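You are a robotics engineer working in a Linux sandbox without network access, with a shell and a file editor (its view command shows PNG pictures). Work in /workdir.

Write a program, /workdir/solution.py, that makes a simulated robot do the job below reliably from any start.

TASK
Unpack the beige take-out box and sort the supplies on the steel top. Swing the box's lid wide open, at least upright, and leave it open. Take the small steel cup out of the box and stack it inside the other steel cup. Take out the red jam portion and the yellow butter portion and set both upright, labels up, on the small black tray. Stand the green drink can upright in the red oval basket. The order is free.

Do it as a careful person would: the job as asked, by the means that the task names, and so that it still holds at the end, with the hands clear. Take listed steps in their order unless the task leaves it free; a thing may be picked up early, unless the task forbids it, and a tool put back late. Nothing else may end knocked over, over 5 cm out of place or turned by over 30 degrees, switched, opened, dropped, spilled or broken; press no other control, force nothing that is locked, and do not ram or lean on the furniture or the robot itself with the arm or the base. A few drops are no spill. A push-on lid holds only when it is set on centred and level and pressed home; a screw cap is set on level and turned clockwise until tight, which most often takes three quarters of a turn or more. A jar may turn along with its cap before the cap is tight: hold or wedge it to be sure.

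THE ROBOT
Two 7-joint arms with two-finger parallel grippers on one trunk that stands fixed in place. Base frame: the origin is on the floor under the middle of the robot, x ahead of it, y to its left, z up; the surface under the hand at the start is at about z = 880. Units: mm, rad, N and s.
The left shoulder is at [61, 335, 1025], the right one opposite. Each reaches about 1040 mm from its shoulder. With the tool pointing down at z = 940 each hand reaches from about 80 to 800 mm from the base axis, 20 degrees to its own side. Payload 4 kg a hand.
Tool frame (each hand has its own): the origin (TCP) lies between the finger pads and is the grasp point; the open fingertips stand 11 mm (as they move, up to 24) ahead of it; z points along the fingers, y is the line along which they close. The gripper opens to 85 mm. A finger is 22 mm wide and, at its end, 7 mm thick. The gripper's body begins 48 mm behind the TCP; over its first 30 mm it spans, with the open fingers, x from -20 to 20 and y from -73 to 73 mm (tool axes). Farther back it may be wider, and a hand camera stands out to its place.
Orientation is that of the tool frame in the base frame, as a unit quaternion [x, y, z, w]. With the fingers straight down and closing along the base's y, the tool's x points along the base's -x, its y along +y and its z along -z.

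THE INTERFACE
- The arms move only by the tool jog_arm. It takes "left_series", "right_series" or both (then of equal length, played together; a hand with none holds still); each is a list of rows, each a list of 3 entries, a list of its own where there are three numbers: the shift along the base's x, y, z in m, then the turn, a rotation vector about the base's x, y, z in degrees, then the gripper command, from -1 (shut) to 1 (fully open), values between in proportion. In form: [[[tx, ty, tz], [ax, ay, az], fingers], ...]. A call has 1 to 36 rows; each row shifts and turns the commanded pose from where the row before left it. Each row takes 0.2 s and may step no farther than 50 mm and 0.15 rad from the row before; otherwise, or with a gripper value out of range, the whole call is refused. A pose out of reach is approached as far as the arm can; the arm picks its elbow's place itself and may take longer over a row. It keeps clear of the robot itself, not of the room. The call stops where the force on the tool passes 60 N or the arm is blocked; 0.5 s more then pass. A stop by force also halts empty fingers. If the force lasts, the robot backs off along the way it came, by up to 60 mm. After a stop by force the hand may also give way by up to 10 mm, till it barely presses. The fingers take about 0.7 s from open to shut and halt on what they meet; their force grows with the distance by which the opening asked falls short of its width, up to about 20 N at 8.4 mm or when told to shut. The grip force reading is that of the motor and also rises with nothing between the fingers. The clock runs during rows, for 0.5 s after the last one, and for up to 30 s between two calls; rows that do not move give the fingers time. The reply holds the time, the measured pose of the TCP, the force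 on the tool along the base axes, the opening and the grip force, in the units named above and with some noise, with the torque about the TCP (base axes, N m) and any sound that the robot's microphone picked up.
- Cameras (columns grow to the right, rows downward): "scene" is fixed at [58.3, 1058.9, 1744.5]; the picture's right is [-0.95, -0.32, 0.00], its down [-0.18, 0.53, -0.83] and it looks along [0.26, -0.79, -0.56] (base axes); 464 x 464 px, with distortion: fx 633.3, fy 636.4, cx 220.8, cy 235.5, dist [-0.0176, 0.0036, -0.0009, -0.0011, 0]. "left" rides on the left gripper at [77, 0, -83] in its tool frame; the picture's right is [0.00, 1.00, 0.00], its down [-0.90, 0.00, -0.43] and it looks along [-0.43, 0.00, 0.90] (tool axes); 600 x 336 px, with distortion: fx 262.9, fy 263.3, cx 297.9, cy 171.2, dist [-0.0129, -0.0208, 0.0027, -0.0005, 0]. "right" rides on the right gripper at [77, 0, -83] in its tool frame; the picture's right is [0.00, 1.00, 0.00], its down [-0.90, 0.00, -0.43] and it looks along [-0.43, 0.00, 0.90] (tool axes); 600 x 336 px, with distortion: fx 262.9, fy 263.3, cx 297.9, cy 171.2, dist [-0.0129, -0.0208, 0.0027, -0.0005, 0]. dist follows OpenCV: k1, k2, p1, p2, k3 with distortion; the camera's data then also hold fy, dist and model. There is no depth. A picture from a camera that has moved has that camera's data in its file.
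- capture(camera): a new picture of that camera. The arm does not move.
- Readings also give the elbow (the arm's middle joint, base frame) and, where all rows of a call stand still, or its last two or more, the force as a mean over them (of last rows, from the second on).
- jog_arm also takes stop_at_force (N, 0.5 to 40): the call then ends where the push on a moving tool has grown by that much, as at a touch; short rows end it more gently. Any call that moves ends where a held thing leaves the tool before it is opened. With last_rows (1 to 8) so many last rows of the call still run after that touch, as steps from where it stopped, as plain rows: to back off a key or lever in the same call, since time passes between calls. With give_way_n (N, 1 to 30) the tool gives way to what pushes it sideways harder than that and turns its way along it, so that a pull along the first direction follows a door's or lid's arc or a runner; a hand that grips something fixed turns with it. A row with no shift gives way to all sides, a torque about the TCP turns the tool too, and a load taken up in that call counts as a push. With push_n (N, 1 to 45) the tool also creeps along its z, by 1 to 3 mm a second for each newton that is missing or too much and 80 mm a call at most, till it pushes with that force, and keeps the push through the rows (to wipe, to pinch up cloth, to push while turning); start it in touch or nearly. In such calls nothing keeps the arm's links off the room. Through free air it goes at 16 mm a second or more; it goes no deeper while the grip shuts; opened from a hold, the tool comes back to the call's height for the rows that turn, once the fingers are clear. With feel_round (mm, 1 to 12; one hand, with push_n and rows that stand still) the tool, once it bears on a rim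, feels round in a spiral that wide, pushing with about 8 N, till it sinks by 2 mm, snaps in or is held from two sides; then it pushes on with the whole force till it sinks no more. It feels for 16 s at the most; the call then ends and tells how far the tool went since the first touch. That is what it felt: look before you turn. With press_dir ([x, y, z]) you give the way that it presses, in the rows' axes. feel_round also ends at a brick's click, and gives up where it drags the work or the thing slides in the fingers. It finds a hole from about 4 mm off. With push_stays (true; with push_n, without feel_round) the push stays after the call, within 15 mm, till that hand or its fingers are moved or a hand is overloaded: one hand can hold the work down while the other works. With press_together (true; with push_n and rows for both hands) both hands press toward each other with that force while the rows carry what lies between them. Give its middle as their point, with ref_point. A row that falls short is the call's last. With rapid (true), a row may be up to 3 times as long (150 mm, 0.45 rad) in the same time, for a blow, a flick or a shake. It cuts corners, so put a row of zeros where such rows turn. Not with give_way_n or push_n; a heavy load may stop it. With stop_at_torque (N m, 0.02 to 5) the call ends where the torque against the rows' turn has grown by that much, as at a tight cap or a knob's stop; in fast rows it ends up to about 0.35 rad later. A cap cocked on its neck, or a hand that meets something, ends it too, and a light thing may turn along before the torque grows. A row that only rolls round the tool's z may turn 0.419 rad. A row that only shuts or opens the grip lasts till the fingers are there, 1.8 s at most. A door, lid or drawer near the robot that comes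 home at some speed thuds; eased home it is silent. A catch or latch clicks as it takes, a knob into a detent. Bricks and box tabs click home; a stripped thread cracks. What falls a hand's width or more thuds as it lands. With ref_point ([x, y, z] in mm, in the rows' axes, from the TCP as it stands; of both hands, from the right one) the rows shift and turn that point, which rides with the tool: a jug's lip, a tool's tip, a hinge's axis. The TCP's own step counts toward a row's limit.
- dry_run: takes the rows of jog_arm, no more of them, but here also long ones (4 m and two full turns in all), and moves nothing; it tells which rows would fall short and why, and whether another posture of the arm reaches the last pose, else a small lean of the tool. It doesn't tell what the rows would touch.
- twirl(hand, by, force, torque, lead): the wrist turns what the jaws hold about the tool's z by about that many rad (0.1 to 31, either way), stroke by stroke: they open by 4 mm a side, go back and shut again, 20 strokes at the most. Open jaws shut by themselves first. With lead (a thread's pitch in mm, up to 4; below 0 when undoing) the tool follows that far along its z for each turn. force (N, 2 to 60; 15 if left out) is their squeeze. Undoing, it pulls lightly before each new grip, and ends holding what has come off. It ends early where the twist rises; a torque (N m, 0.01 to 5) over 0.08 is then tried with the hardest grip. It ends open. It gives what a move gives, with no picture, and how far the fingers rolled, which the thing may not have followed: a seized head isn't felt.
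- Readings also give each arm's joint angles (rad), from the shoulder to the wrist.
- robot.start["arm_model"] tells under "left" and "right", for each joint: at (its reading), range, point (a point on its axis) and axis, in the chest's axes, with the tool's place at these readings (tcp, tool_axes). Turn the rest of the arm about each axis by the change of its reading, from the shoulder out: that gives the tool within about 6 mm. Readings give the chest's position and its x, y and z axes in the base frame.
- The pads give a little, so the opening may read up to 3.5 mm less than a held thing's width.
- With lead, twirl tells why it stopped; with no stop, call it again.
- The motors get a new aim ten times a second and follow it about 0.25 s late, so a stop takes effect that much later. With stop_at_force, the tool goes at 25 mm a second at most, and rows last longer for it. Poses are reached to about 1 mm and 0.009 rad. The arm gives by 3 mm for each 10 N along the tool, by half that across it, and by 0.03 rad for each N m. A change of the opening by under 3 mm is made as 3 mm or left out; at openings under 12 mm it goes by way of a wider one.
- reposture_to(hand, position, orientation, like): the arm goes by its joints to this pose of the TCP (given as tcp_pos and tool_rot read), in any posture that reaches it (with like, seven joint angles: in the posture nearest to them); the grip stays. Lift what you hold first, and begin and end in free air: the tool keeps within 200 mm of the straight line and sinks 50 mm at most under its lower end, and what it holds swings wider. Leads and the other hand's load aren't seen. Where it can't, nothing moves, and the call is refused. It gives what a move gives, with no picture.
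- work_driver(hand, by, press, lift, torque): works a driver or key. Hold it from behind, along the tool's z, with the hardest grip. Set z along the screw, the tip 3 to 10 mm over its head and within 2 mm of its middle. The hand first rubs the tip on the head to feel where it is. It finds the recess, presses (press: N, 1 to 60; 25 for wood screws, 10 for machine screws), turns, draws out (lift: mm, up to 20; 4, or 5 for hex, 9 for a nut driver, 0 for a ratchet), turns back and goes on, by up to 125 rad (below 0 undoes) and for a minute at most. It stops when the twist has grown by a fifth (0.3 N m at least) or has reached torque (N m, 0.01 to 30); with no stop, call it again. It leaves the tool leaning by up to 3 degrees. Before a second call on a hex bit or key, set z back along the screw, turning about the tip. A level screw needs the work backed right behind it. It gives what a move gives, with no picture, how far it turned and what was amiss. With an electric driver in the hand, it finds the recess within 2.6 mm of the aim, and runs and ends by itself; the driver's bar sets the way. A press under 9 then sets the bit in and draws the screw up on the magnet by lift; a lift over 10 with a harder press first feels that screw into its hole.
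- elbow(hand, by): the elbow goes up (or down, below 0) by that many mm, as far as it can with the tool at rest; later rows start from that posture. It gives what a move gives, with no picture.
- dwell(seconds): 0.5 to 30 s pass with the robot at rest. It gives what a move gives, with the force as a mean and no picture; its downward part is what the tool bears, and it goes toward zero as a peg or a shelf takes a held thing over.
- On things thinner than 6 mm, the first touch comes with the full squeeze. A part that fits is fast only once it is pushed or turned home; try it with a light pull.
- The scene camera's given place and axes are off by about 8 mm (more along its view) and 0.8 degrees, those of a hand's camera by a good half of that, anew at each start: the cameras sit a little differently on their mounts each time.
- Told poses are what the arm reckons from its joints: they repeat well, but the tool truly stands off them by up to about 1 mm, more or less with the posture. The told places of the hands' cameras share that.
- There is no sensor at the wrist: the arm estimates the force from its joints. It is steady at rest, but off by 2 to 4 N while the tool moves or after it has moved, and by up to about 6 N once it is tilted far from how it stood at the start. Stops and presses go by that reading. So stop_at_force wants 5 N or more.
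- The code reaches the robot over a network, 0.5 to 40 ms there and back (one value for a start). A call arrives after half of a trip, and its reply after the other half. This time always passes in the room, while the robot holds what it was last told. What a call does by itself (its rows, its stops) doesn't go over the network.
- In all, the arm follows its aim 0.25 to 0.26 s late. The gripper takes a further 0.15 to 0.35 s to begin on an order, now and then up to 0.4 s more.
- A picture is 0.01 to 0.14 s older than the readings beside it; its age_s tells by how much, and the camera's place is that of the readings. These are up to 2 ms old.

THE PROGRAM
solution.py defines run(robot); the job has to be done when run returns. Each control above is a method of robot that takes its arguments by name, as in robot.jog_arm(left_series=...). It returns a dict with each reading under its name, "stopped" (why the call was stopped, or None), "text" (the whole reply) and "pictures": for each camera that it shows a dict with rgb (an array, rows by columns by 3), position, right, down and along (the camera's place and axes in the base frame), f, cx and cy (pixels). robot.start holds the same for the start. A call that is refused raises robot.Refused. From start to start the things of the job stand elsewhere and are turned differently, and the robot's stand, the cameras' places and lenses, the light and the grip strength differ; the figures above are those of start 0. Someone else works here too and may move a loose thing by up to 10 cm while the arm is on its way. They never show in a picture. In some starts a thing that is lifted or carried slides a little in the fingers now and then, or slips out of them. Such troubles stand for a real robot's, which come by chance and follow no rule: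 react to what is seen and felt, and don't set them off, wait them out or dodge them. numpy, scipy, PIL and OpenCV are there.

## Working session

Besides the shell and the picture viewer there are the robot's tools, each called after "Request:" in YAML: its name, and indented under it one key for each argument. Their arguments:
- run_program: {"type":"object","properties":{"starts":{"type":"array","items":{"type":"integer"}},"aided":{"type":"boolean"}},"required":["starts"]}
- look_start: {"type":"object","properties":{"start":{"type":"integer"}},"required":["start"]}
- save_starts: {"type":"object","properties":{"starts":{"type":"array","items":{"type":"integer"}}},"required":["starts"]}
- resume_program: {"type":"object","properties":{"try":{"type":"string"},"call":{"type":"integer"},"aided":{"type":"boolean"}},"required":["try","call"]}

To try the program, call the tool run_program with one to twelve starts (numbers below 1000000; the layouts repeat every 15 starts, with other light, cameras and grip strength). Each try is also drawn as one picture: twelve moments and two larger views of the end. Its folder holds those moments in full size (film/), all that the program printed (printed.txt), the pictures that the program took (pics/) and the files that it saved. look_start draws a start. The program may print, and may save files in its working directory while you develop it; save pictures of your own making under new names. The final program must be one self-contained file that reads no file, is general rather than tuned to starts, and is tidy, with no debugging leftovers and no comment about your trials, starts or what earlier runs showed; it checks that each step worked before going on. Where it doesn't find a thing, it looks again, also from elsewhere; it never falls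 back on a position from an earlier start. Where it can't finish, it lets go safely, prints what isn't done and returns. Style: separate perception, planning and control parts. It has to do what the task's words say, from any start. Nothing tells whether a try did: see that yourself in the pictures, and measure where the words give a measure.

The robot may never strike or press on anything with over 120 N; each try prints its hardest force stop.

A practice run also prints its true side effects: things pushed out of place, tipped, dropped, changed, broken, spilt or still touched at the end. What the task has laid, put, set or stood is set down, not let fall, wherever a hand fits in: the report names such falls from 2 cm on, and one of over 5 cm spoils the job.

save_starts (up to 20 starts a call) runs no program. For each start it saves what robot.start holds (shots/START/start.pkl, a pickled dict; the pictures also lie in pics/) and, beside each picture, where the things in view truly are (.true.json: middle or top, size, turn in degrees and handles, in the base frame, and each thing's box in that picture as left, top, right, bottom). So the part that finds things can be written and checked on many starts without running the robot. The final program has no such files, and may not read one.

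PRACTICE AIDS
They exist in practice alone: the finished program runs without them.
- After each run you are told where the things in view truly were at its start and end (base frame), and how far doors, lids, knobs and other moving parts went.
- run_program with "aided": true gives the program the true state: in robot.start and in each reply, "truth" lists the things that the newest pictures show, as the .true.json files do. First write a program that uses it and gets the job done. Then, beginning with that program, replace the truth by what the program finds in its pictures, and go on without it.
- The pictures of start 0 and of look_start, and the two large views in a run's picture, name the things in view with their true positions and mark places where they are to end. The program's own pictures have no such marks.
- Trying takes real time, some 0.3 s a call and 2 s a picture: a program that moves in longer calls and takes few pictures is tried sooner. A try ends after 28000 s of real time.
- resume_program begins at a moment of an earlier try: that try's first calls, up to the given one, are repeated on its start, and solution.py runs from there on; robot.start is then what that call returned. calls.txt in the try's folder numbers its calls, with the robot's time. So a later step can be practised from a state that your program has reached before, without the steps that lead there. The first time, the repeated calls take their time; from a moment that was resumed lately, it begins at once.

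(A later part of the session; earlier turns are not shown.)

View /tmp/hand_a.png

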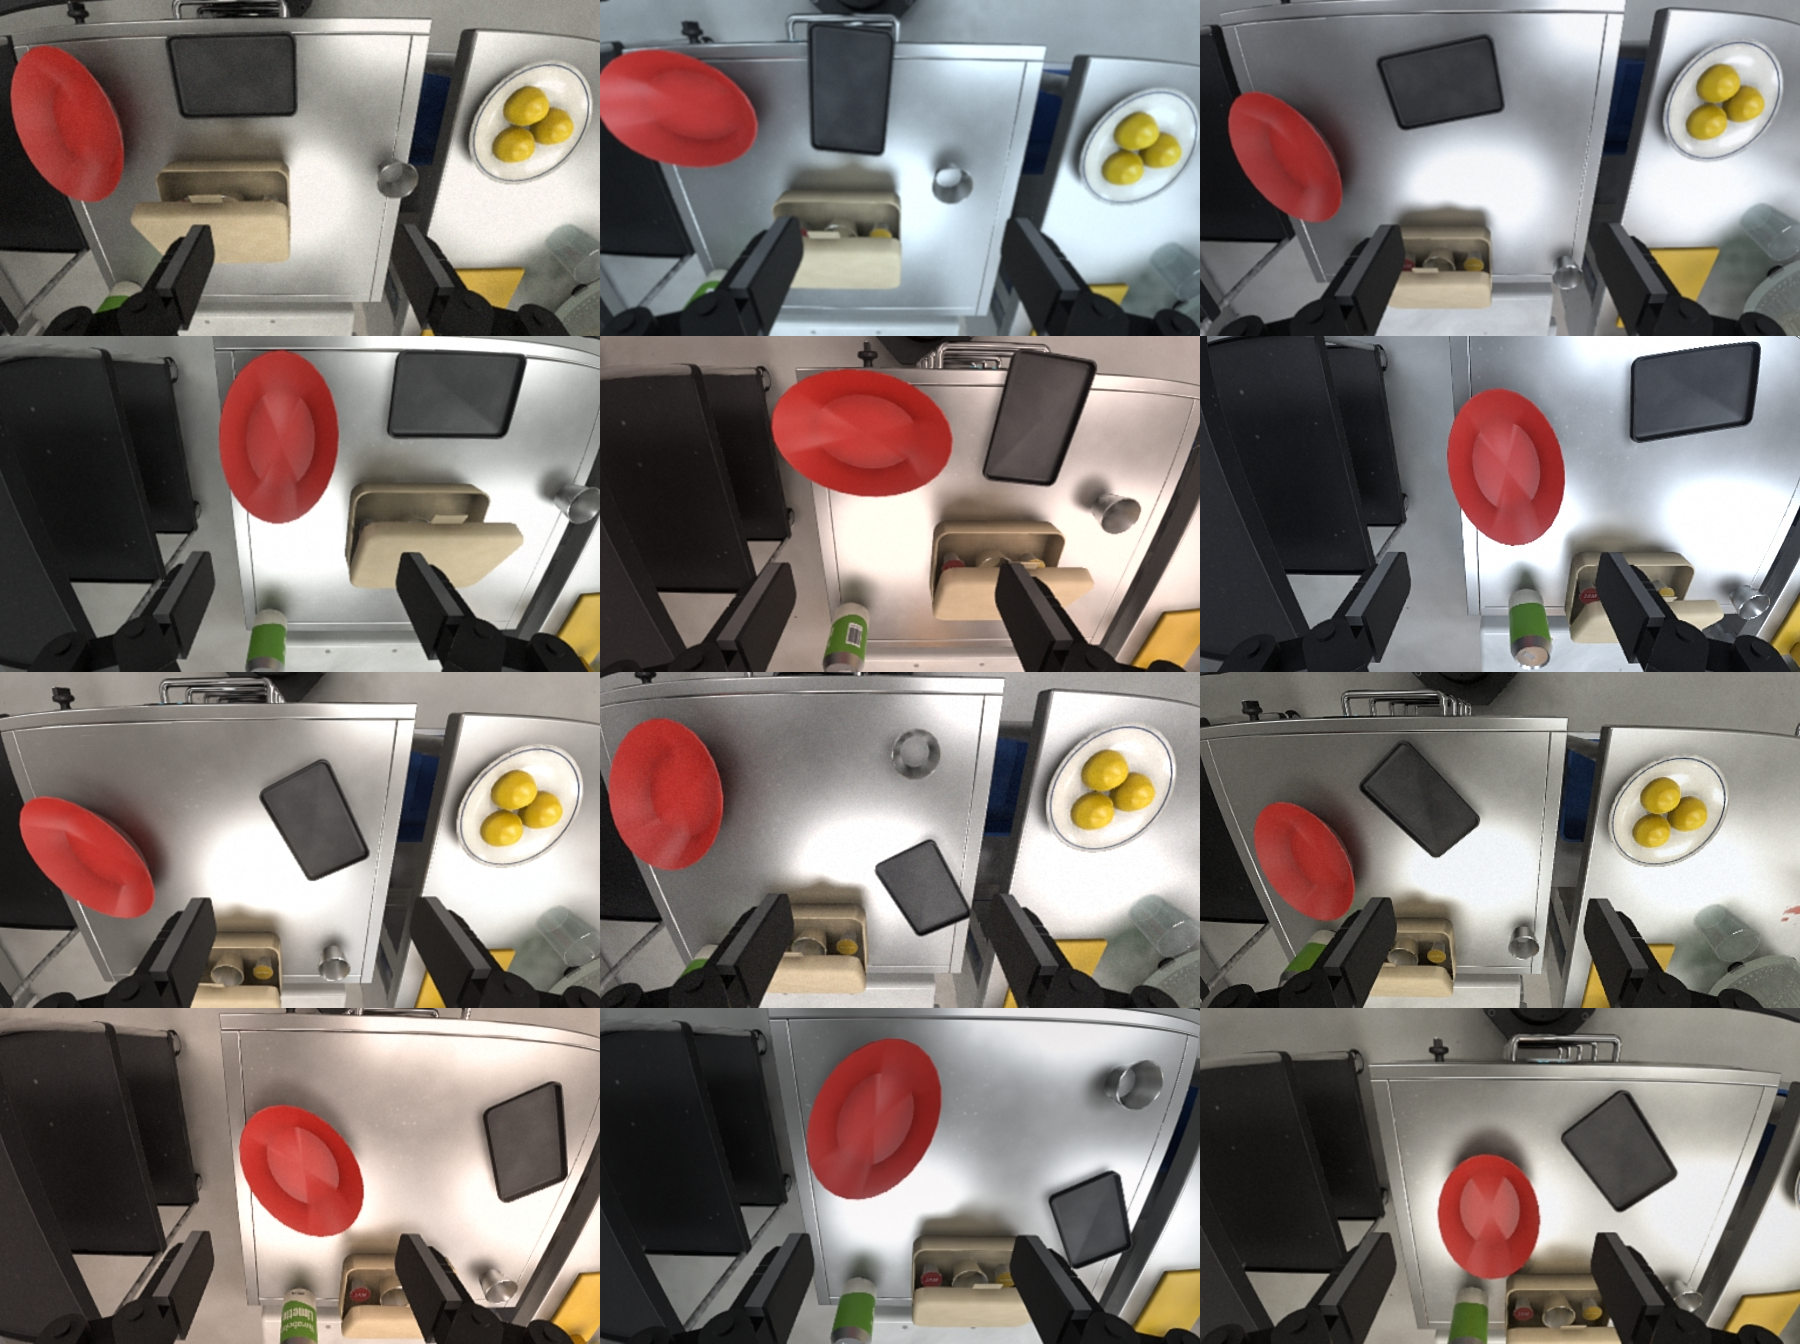

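View /tmp/z.png

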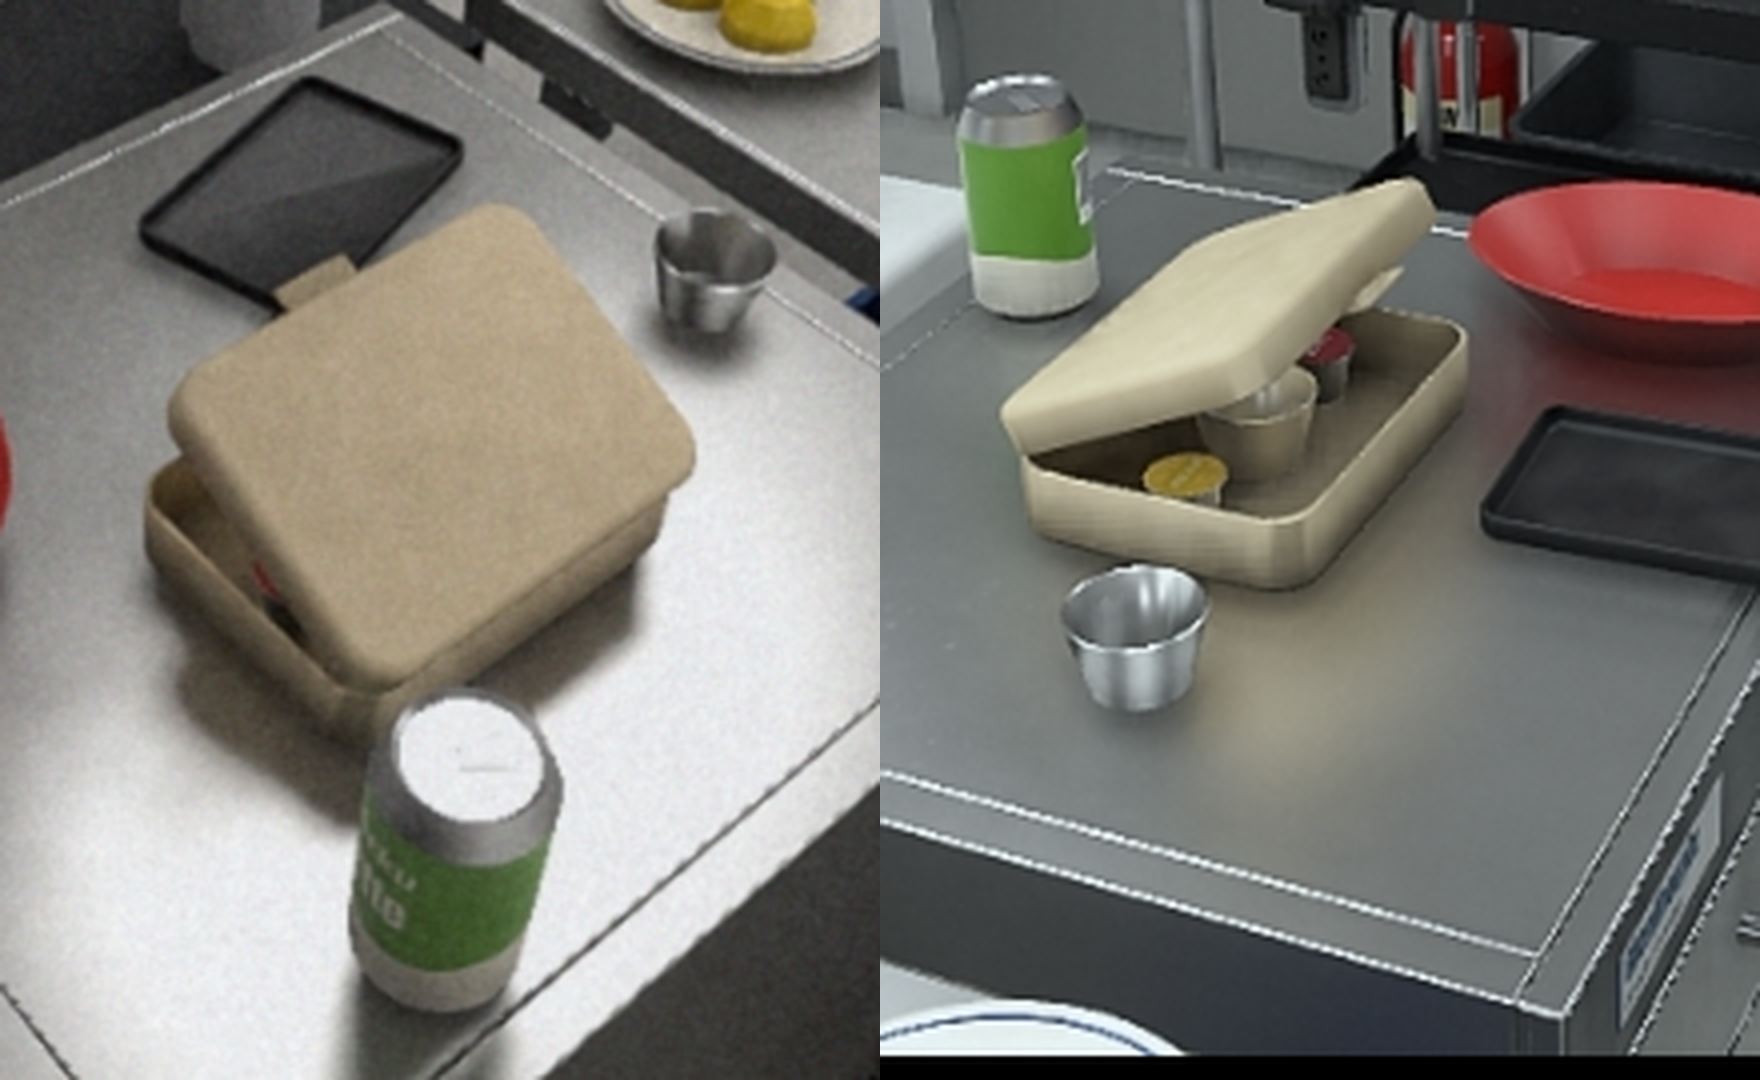

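```bash
mkdir -p /workdir/dev; cd /workdir; python3 -c "import torch" ; python3 -c "import matplotlib"; python3 -c "import sklearn"; python3 -c "import numba"; which gcc g++
cat > dev/explib.py <<'E'
import numpy as np, pickle, time
from scipy.spatial.transform import Rotation as Rot
R0=np.diag([-1.,1,-1])
def ori(yaw,tilt=0,roll=0):
    return Rot.from_euler('ZYX',[yaw,-tilt,roll],degrees=True).as_matrix()@R0
class X:
    def __init__(s,robot):
        s.r=robot; s.last=robot.start; s.grip={'left':1.,'right':1.}; s.n=0; s.log=[]
        s.truth=list(robot.start.get('truth',[]))
    def pose(s,h):
        return np.array(s.last[h+'_tcp_pos'],float),Rot.from_quat(s.last[h+'_tool_rot']).as_matrix()
    def note(s,h,rep,tag=''):
        s.last=rep
        print(tag,'t',rep['time'],h,rep[h+'_tcp_pos'],'F',rep[h+'_wrist_force'],'w',rep[h+'_width'],'g',rep[h+'_gripper_force'],'q',rep[h+'_joint angles'],'stop',rep['stopped'],'pics',list(rep.get('pictures',{})))
    def rows(s,h,way,step=30,ang=0.12,grip=None):
        p,R=s.pose(h); rows=[]
        if grip is not None: s.grip[h]=grip
        for (q,Q) in way:
            q=np.array(q,float); Q=R if Q is None else Q
            rv=Rot.from_matrix(Q@R.T).as_rotvec()
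            n=max(1,int(np.ceil(max(np.linalg.norm(q-p)/step,np.linalg.norm(rv)/ang))))
            rows+=[[list((q-p)/n/1000),list(np.degrees(rv)/n),s.grip[h]]]*n
            p,R=q,Q
        return rows
    def go(s,h,way,step=30,grip=None,tag='',**kw):
        rows=s.rows(h,way,step,grip=grip)
        for i in range(0,len(rows),36):
            rep=s.r.jog_arm(**{h+'_series':rows[i:i+36]},**kw); s.note(h,rep,tag)
            if rep['stopped']: print(rep['text']); break
        return rep
    def fingers(s,h,w):
        s.grip[h]=float(np.clip(w/85*2-1,-1,1))
        rep=s.r.jog_arm(**{h+'_series':[[[0,0,0],[0,0,0],s.grip[h]]]}); s.note(h,rep,'grip'); return rep
    def cap(s,c,tag=''):
        rep=s.r.capture(camera=c); s.last={**s.last,**rep}
        s.log.append(dict(tag=tag,cam=c,rep={k:v for k,v in rep.items()}))
        s.truth=rep.get('truth',[])
        return rep
    def save(s):
        pickle.dump(s.log,open('log.pkl','wb'))
def find(truth,name):
    return [t for t in truth if t['name']==name]
E
cat > dev/e1.py <<'E'
def run(robot):
    x=X(robot)
    T=x.truth
    lid=find(T,'take-out box lid')[0]; H=np.array(lid['pivot'])
    h='left'
    rep=x.go('right',[([300,-330,1200],ori(0))])
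    print(rep['text']); print(rep.keys())
    d=robot.dry_run(left_series=[[[0.6,0,0],[0,0,0],1]]); print(d['text'],{k:v for k,v in d.items() if k!='pictures'})
    x.go(h,[(H+[-200,0,190],ori(0,0))]); rep=x.cap(h,'a'); print(rep['text'],rep.keys())
    x.go(h,[(H+[-200,0,110],ori(0,40))]); x.cap(h,'b')
    x.fingers(h,0); x.cap(h,'c')
    R=ori(0,50)
    def tcp(al,r,hh):
        a=np.radians(al); u=np.array([-np.cos(a),0,np.sin(a)]); n=np.array([np.sin(a),0,np.cos(a)])
        return H+r*u+hh*n-24*R[:,2]+11*R[:,0]
    x.go(h,[(tcp(25,185,-22),R),(tcp(25,135,-22),R)],step=15); x.cap(h,'d'); x.cap('scene')
    for al,r,hh in [(40,135,-5),(55,125,5),(70,110,20),(85,100,24),(100,100,24),(113,100,24)]:
        x.go(h,[(tcp(al,r,hh),R)],step=12,tag=f'al{al}'); x.cap('scene')
        print([(t['name'],t.get('now'),t.get('centre'),t.get('tilt')) for t in x.truth if 'take-out' in t['name']])
    x.go(h,[(tcp(113,100,24)+[-100,0,50],R),(H+[-110,0,150],ori(0,0))],grip=1); x.cap(h,'e');x.cap('scene')
    print([(t['name'],t.get('now'),t.get('centre'),t.get('tilt')) for t in x.truth if 'take-out' in t['name']])
    x.go(h,[(H+[-75,0,60],ori(90,0))]); x.cap(h,'f')
    robot.dwell(seconds=10);x.cap('scene')
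    print([(t['name'],t.get('now'),t.get('centre'),t.get('tilt')) for t in x.truth if 'take-out' in t['name']])
    x.save()
E
cat dev/explib.py dev/e1.py > solution.py
```

```text
Traceback (most recent call last):
  File "<string>", line 1, in <module>
    import torch
ModuleNotFoundError: No module named 'torch'
Traceback (most recent call last):
  File "<string>", line 1, in <module>
    import matplotlib
ModuleNotFoundError: No module named 'matplotlib'
Traceback (most recent call last):
  File "<string>", line 1, in <module>
    import sklearn
ModuleNotFoundError: No module named 'sklearn'
Traceback (most recent call last):
  File "<string>", line 1, in <module>
    import numba
ModuleNotFoundError: No module named 'numba'
which: no gcc in (/usr/local/sbin:/usr/local/bin:/usr/sbin:/usr/bin:/sbin:/bin)
which: no g++ in (/usr/local/sbin:/usr/local/bin:/usr/sbin:/usr/bin:/sbin:/bin)
```

Request:
run_program:
  starts: [1]
  aided: true

```text
start 1: the program ran to its end; ended at 35 s after 30 calls; force stops 0; side effects: none; picture: runs/002_start1/film.png
truly, at the start (base frame, mm): take-out box lid middle [576.0, 50.0, 969.0], turned to 24.7 degrees (shut 0.0, open 125.0); sauce cup middle [562.0, 50.0, 902.0], turned 90.0 degrees; sauce cup prep top [462.0, 225.0, 884.0], turned -148.0 degrees; jam portion middle [562.0, -16.0, 898.0], turned 90.0 degrees; bill tray middle [336.0, 78.0, 887.0], turned -6.0 degrees; butter portion middle [562.0, 116.0, 898.0], turned 90.0 degrees; drink can middle [694.0, -194.0, 941.0], turned 11.0 degrees; serving basket middle [352.0, -152.0, 902.0], turned -98.0 degrees; sauce cup middle [462.0, 225.0, 898.0], turned -148.0 degrees; retarder thermostat middle [253.0, -150.0, 845.0], turned to 90.0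 degrees (shut 0.0, open 180.0); take-out box middle [562.0, 50.0, 900.0], turned -90.0 degrees; lemon half middle [380.0, 493.0, 904.0], turned 90.0 degrees
truly, at the end (base frame, mm): take-out box lid middle [687.0, 50.0, 980.0], turned to 115.3 degrees (shut 0.0, open 125.0); sauce cup middle [562.0, 50.0, 902.0], turned 90.0 degrees; sauce cup prep top [462.0, 225.0, 884.0], turned -148.0 degrees; jam portion middle [562.0, -16.0, 898.0], turned 90.0 degrees; bill tray middle [336.0, 78.0, 887.0], turned -6.0 degrees; butter portion middle [562.0, 116.0, 898.0], turned 90.0 degrees; drink can middle [694.0, -194.0, 941.0], turned 11.0 degrees; serving basket middle [352.0, -152.0, 902.0], turned -98.0 degrees; take-out box middle [562.0, 50.0, 900.0], turned -90.0 degrees; sauce cup middle [462.0, 225.0, 898.0], turned -148.0 degrees; top dough drawer middle [412.0, 50.0, 732.0], slid to -0.0 (shut 0.0, open 380.0); fourth dough drawer middle [412.0, 50.0, 619.0], slid to -0.0 (shut 0.0, open 380.0); retarder thermostat middle [253.0, -150.0, 845.0], turned to 90.0 degrees (shut 0.0, open 180.0)
truly, parts that move: take-out box lid turns from 0 (shut) to 125 (open) degrees: 24.7 at the start, 24.7 to 115.3 on the way, 115.3 at the end; retarder thermostat turns from 0 (shut) to 180 (open) degrees: 90 at the start, 90 to 90 on the way, 90 at the end; top dough drawer slides from 0 (shut) to 380 (open) mm: -0 at the start, -0 to -0 on the way, -0 at the end; fourth dough drawer slides from 0 (shut) to 380 (open) mm: -0 at the start, -0 to -0 on the way, -0 at the end
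 0.089, 1.59, 2.433] stop None pics []
taken dict_keys(['stopped', 'text', 'taken', 'truth', 'pictures'])
 t 5.6 left [437.0, 49.8, 1030.0] F [0.4, -0.3, -0.1] w 85.2 g 0.0 q [0.977, 0.164, -0.028, 1.991, 0.892, 0.778, 1.548] stop None pics []
grip t 7.3 left [437.3, 50.8, 1029.4] F [0.1, -0.7, 0.3] w 0.0 g 34.0 q [0.976, 0.164, -0.028, 1.993, 0.894, 0.777, 1.55] stop None pics []
 t 9.3 left [479.7, 50.4, 963.8] F [-1.4, 0.9, 0.7] w 0.0 g 33.4 q [1.197, 0.367, 0.267, 2.152, 1.464, 0.595, 0.895] stop None pics []
al40 t 10.9 left [505.4, 49.6, 1010.9] F [0.2, 0.5, -1.0] w 0.0 g 33.4 q [1.127, 0.295, 0.248, 2.051, 1.295, 0.606, 1.185] stop None pics []
[('take-out box lid', 38.4, [590.0, 50.0, 982.0], None), ('take-out box', None, [562.0, 50.0, 900.0], 0)]
al55 t 12.4 left [543.9, 50.3, 1031.3] F [-0.3, -0.7, -2.0] w 0.0 g 34.0 q [1.037, 0.309, 0.241, 1.941, 1.189, 0.581, 1.372] stop None pics []
[('take-out box lid', 54.2, [608.0, 50.0, 993.0], None), ('take-out box', None, [562.0, 50.0, 900.0], 0)]
al70 t 14.0 left [592.4, 49.8, 1037.0] F [-0.5, 1.8, 0.6] w 0.0 g 34.3 q [0.923, 0.365, 0.225, 1.829, 1.115, 0.522, 1.524] stop None pics []
[('take-out box lid', 70.2, [630.0, 50.0, 998.0], None), ('take-out box', None, [562.0, 50.0, 900.0], 0)]
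al85 t 15.2 left [627.1, 49.7, 1028.4] F [-0.2, 0.8, 0.5] w 0.0 g 33.9 q [0.874, 0.429, 0.248, 1.759, 1.065, 0.461, 1.592] stop None pics []
[('take-out box lid', 87.1, [652.0, 50.0, 997.0], None), ('take-out box', None, [562.0, 50.0, 900.0], 0)]
al100 t 16.3 left [651.9, 49.8, 1022.2] F [-0.9, 0.5, -0.3] w 0.0 g 33.4 q [0.822, 0.475, 0.232, 1.703, 1.042, 0.438, 1.635] stop None pics []
[('take-out box lid', 101.5, [671.0, 50.0, 990.0], None), ('take-out box', None, [562.0, 50.0, 900.0], 0)]
al113 t 17.5 left [673.3, 50.8, 1008.7] F [-1.2, 1.7, 2.2] w 0.0 g 33.9 q [0.799, 0.532, 0.239, 1.662, 1.051, 0.421, 1.632] stop None pics []
[('take-out box lid', 115.3, [687.0, 50.0, 980.0], None), ('take-out box', None, [562.0, 50.0, 900.0], 0)]
 t 20.6 left [526.1, 49.5, 1070.4] F [0.5, -0.2, -0.7] w 85.2 g 0.0 q [0.429, 0.586, -0.234, 0.988, 0.129, 1.574, 2.525] stop None pics []
[('take-out box lid', 115.3, [687.0, 50.0, 980.0], None), ('take-out box', None, [562.0, 50.0, 900.0], 0)]
 t 24.0 left [563.5, 49.5, 979.7] F [-1.7, -1.0, -0.2] w 85.2 g 0.1 q [0.559, 0.689, 0.119, 1.077, -0.084, 1.381, 1.112] stop None pics []
[('take-out box lid', 115.3, [687.0, 50.0, 980.0], None), ('take-out box', None, [562.0, 50.0, 900.0], 0)]
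```

```bash
cd /workdir; ls -R runs | head -60; head -c 7000 runs/002_start1/printed.txt; cat runs/002_start1/calls.txt | head -20
```

```text
runs:
002_start1

runs/002_start1:
calls.txt
film
film.png
log.pkl
pics
printed.txt
solution.py

runs/002_start1/film:
00_0s.png
01_6s.png
02_9s.png
03_11s.png
04_12s.png
05_14s.png
06_16s.png
07_17s.png
08_21s.png
09_35s.png
10_35s.png
11_35s.png

runs/002_start1/pics:
000_left.json
000_left.png
000_right.json
000_right.png
000_scene.json
000_scene.png
004_left.json
004_left.png
007_left.json
007_left.png
009_left.json
009_left.png
011_left.json
011_left.png
012_scene.json
012_scene.png
014_scene.json
014_scene.png
016_scene.json
016_scene.png
018_scene.json
018_scene.png
020_scene.json
020_scene.png
022_scene.json
022_scene.png
024_scene.json
024_scene.png
026_left.json
026_left.png
027_scene.json
027_scene.png
029_left.json
 t 2.2 right [299.1, -330.8, 1200.0] F [-0.6, 0.5, 1.2] w 85.2 g 0.1 q [0.347, -0.178, 0.269, 1.517, 0.045, 1.792, 3.07] stop None pics []
time: 2.2
left_tcp_pos: [346.9, 146.1, 1179.2]
left_tool_rot: [0.0, 1.0, 0.0, 0.0]
left_wrist_force: [-0.8, -1.4, -0.4]
left_ft_torque: [0.14, -0.06, 0.02]
left_width: 85.2
left_gripper_force: 0.1
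left_joint angles: [0.387, 0.077, -0.199, 1.356, 0.016, 1.71, 2.559]
left_elbow: [91.0, 323.1, 1444.0]
right_tcp_pos: [299.1, -330.8, 1200.0]
right_tool_rot: [0.0, 1.0, 0.001, 0.001]
right_wrist_force: [-0.6, 0.5, 1.2]
right_ft_torque: [-0.13, -0.12, -0.03]
right_width: 85.2
right_gripper_force: 0.1
right_joint angles: [0.347, -0.178, 0.269, 1.517, 0.045, 1.792, 3.07]
right_elbow: [-5.9, -360.0, 1438.8]
right joints allow a turn about the tool's z of: [6.283, 0.0]
chest position: [-0.0, 0.1, 1024.8]
chest axes: [[1.0, 0.0, 0.0], [0.0, 1.0, 0.0], [0.0, 0.0, 1.0]]
dict_keys(['stopped', 'text', 'time', 'left_tcp_pos', 'left_tool_rot', 'left_wrist_force', 'left_ft_torque', 'left_width', 'left_gripper_force', 'left_joint angles', 'left_elbow', 'right_tcp_pos', 'right_tool_rot', 'right_wrist_force', 'right_ft_torque', 'right_width', 'right_gripper_force', 'right_joint angles', 'right_elbow', "right joints allow a turn about the tool's z of", 'chest position', 'chest axes', 'truth', 'pictures'])
left hand would fall short: row 1 (row 1: joint 6 at its end (1 is at the shoulder); short by 360.0 mm and 0.0 rad; no clear posture reaches the last pose from here) {'stopped': None, 'text': 'left hand would fall short: row 1 (row 1: joint 6 at its end (1 is at the shoulder); short by 360.0 mm and 0.0 rad; no clear posture reaches the last pose from here)', 'left hand would fall short': 'row 1 (row 1: joint 6 at its end (1 is at the shoulder); short by 360.0 mm and 0.0 rad; no clear posture reaches the last pose from here)', 'truth': [{'name': 'take-out box lid', 'centre': [576.0, 50.0, 969.0], 'handles': [[494.0, 50.0, 988.0]], 'moves': 'turns', 'axis': [0.0, 1.0, 0.0], 'pivot': [637.0, 50.0, 920.0], 'now': 24.7, 'shut_open': [0.0, 125.0]}, {'name': 'sauce cup', 'centre': [562.0, 50.0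, 902.0], 'size': [62.0, 62.0, 37.0], 'yaw': 90.0, 'tilt': 0, 'foot_top_z': [884.0, 921.0]}, {'name': 'sauce cup prep', 'top': [462.0, 225.0, 884.0], 'size': [31.0, 31.0], 'yaw': -148.0}, {'name': 'jam portion', 'centre': [562.0, -16.0, 898.0], 'size': [38.0, 38.0, 28.0], 'yaw': 90.0, 'tilt': 0, 'foot_top_z': [884.0, 911.0]}, {'name': 'bill tray', 'centre': [336.0, 78.0, 887.0], 'size': [170.0, 110.0, 14.0], 'yaw': -6.0, 'tilt': 0, 'foot_top_z': [880.0, 894.0]}, {'name': 'butter portion', 'centre': [562.0, 116.0, 898.0], 'size': [38.0, 38.0, 28.0], 'yaw': 90.0, 'tilt': 0, 'foot_top_z': [884.0, 911.0]}, {'name': 'drink can', 'centre': [694.0, -194.0, 941.0], 'size': [66.0, 66.0, 122.0], 'yaw': 11.0, 'tilt': 0, 'foot_top_z': [880.0, 1002.0]}, {'name': 'serving basket', 'centre': [352.0, -152.0, 902.0], 'size': [226.0, 156.0, 44.0], 'yaw': -98.0, 'tilt': 0, 'foot_top_z': [880.0, 924.0]}, {'name': 'sauce cup', 'centre': [462.0, 225.0, 898.0], 'size': [62.0, 62.0, 37.0], 'yaw': -148.0, 'tilt': 0, 'foot_top_z': [880.0, 917.0]}, {'name': 'take-out box', 'centre': [562.0, 50.0, 900.0], 'size': [200.0, 150.0, 40.0], 'yaw': -90.0, 'tilt': 0, 'foot_top_z': [880.0, 920.0]}, {'name': 'retarder thermostat', 'centre': [253.0, -150.0, 845.0], 'handles': [[253.0, -150.0, 845.0]], 'moves': 'turns', 'axis': [1.0, 0.0, 0.0], 'pivot': [270.0, -150.0, 845.0], 'now': 90.0, 'shut_open': [0.0, 180.0]}, {'name': 'lemon half', 'centre': [380.0, 493.0, 904.0], 'size': [58.0, 58.0, 36.0], 'yaw': 90.0, 'tilt': 0, 'foot_top_z': [886.0, 922.0]}]}
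 t 3.7 left [436.6, 49.2, 1110.3] F [-1.6, -0.4, -1.3] w 85.2 g 0.0 q [0.497, 0.394, -0.232, 1.169, 0.089, 1.59, 2.433] stop None pics []
taken dict_keys(['stopped', 'text', 'taken', 'truth', 'pictures'])
 t 5.6 left [437.0, 49.8, 1030.0] F [0.4, -0.3, -0.1] w 85.2 g 0.0 q [0.977, 0.164, -0.028, 1.991, 0.892, 0.778, 1.548] stop None pics []
grip t 7.3 left [437.3, 50.8, 1029.4] F [0.1, -0.7, 0.3] w 0.0 g 34.0 q [0.976, 0.164, -0.028, 1.993, 0.894, 0.777, 1.55] stop None pics []
 t 9.3 left [479.7, 50.4, 963.8] F [-1.4, 0.9, 0.7] w 0.0 g 33.4 q [1.197, 0.367, 0.267, 2.152, 1.464, 0.595, 0.895] stop None pics []
al40 t 10.9 left [505.4, 49.6, 1010.9] F [0.2, 0.5, -1.0] w 0.0 g 33.4 q [1.127, 0.295, 0.248, 2.051, 1.295, 0.606, 1.185] stop None pics []
[('take-out box lid', 38.4, [590.0, 50.0, 982.0], None), ('take-out box', None, [562.0, 50.0, 900.0], 0)]
al55 t 12.4 left [543.9, 50.3, 1031.3] F [-0.3, -0.7, -2.0] w 0.0 g 34.0 q [1.037, 0.309, 0.241, 1.941, 1.189, 0.581, 1.372] stop None pics []
[('take-out box lid', 54.2, [608.0, 50.0, 993.0], None), ('take-out box', None, [562.0, 50.0, 900.0], 0)]
al70 t 14.0 left [592.4, 49.8, 1037.0] F [-0.5, 1.8, 0.6] w 0.0 g 34.3 q [0.923, 0.365, 0.225, 1.829, 1.115, 0.522, 1.524] stop None pics []
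[('take-out box lid', 70.2, [630.0, 50.0, 998.0], None), ('take-out box', None, [562.0, 50.0, 900.0], 0)]
al85 t 15.2 left [627.1, 49.7, 1028.4] F [-0.2, 0.8, 0.5] w 0.0 g 33.9 q [0.874, 0.429, 0.248, 1.759, 1.065, 0.461, 1.592] stop None pics []
[('take-out box lid', 87.1, [652.0, 50.0, 997.0], None), ('take-out box', None, [562.0, 50.0, 900.0], 0)]
al100 t 16.3 left [651.9, 49.8, 1022.2] F [-0.9, 0.5, -0.3] w 0.0 g 33.4 q [0.822, 0.475, 0.232, 1.703, 1.042, 0.438, 1.635] stop None pics []
[('take-out box lid', 101.5, [671.0, 50.0, 990.0], None), ('take-out box', None, [562.0, 50.0, 900.0], 0)]
al113 t 17.5 left [673.3, 50.8, 1008.7] F [-1.2, 1.7, 2.2] w 0.0 g 33.9 q [0.799, 0.532, 0.239, 1.662, 1.051, 0.421, 1.632] stop None pics []
[('take-out box lid', 115.3, [687.0, 50.0, 980.0], None), ('take-out box', None, [562.0, 50.0, 900.0], 0)]
 t 20.6 left [526.1, 49.5, 1070.4] F [0.5, -0.2, -0.7] w 85.2 g 0.0 q [0.429, 0.586, -0.234, 0.988, 0.129, 1.574, 2.525] stop None pics []
[('take-out box lid', 115.3, [687.0, 50.0, 980.0], None), ('take-out box', None, [562.0, 50.0, 900.0], 0)]
 t 24.0 left [563.5, 49.5, 979.7] F [-1.7, -1.0, -0.2] w 85.2 g 0.1 q [0.559, 0.689, 0.119, 1.077, -0.084, 1.381, 1.112] stop None pics []
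[('take-out box lid', 115.3, [687.0, 50.0, 980.0], None), ('take-out box', None, [562.0, 50.0, 900.0], 0)]
1 2.2 s jog_arm
2 2.2 s dry_run
3 3.7 s jog_arm
4 3.7 s capture
5 5.6 s jog_arm
6 5.6 s capture
7 7.3 s jog_arm
8 7.4 s capture
9 9.3 s jog_arm
10 9.3 s capture
11 9.4 s capture
12 10.9 s jog_arm
13 10.9 s capture
14 12.4 s jog_arm
15 12.5 s capture
16 14.0 s jog_arm
17 14.0 s capture
18 15.2 s jog_arm
19 15.2 s capture
20 16.3 s jog_arm
```

View /workdir/runs/002_start1/film.png

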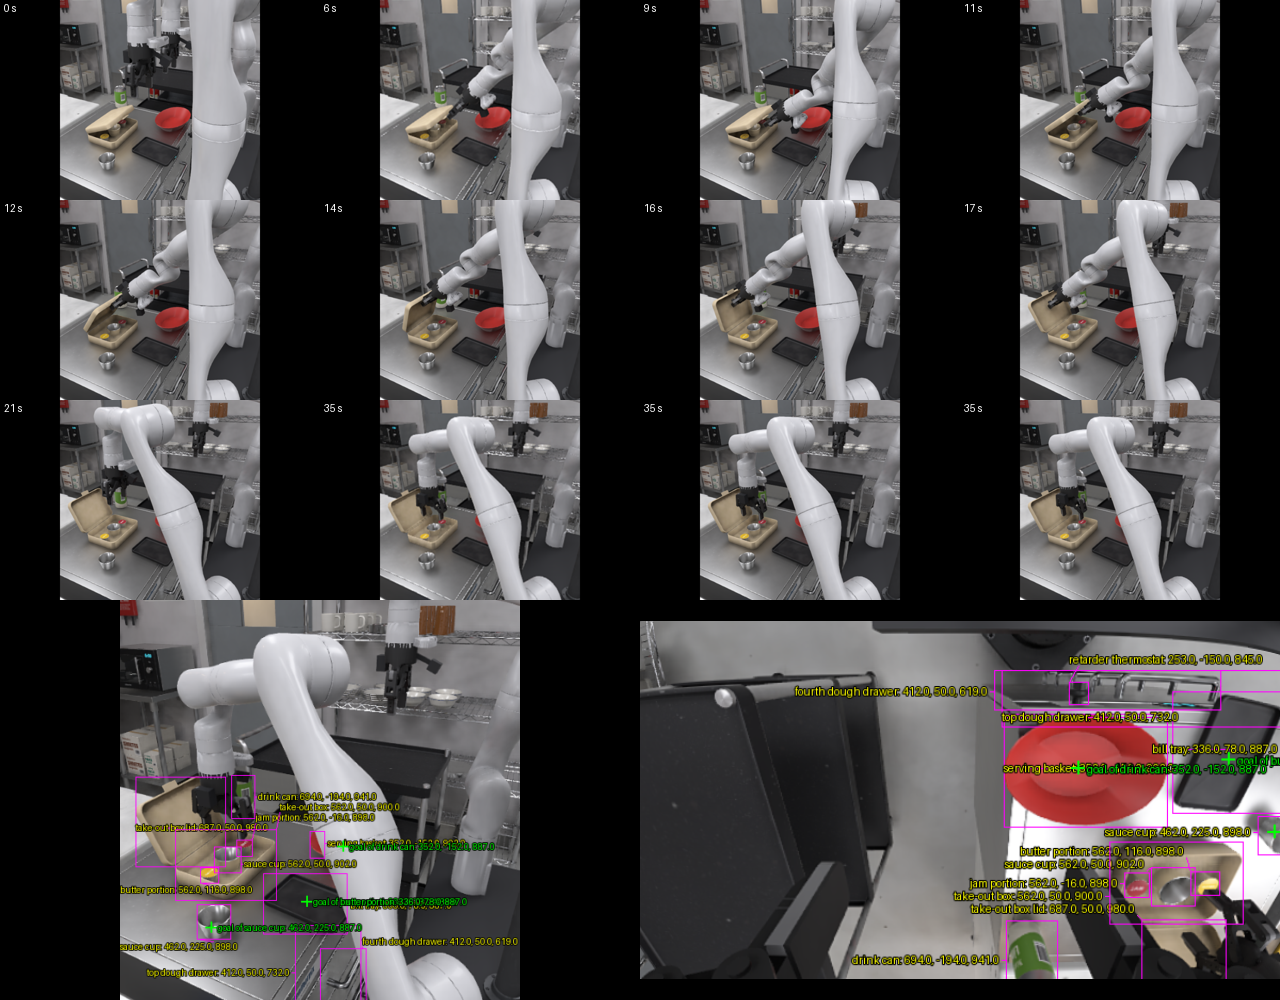

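```bash
cd /workdir; cat > dev/mont.py <<'E'
import sys,glob
from PIL import Image,ImageDraw
def mont(files,out,cols=3,scale=1.0):
    ims=[Image.open(f).convert('RGB') for f in files]
    w=int(max(i.width for i in ims)*scale);h=int(max(i.height for i in ims)*scale)
    W=Image.new('RGB',(w*cols,h*((len(ims)+cols-1)//cols)))
    for k,(i,f) in enumerate(zip(ims,files)):
        i=i.resize((int(i.width*scale),int(i.height*scale)),Image.LANCZOS)
        ImageDraw.Draw(i).text((2,2),'/'.join(f.split('/')[-3:]).replace('pics/',''),fill=(255,0,255))
        W.paste(i,(w*(k%cols),h*(k//cols)))
    W.save(out)
if __name__=='__main__':
    mont(sys.argv[4:],sys.argv[1],int(sys.argv[2]),float(sys.argv[3]))
E
python3 dev/mont.py /tmp/m.png 2 1.5 runs/002_start1/pics/0{04,07,09,11,26,29}_left.png; cat runs/002_start1/pics/029_left.json
```

```text
{"position": [564.4, -26.7, 1062.9], "right": [-1.0, -0.0057, 0.003], "down": [-0.0039, 0.9061, 0.4232], "along": [-0.0051, 0.4232, -0.9061], "f": 262.9, "cx": 297.9, "cy": 171.2, "fy": 263.3, "dist": [-0.0129, -0.0208, 0.0027, -0.0005, 0], "model": "radial", "age_s": 0.027}
```

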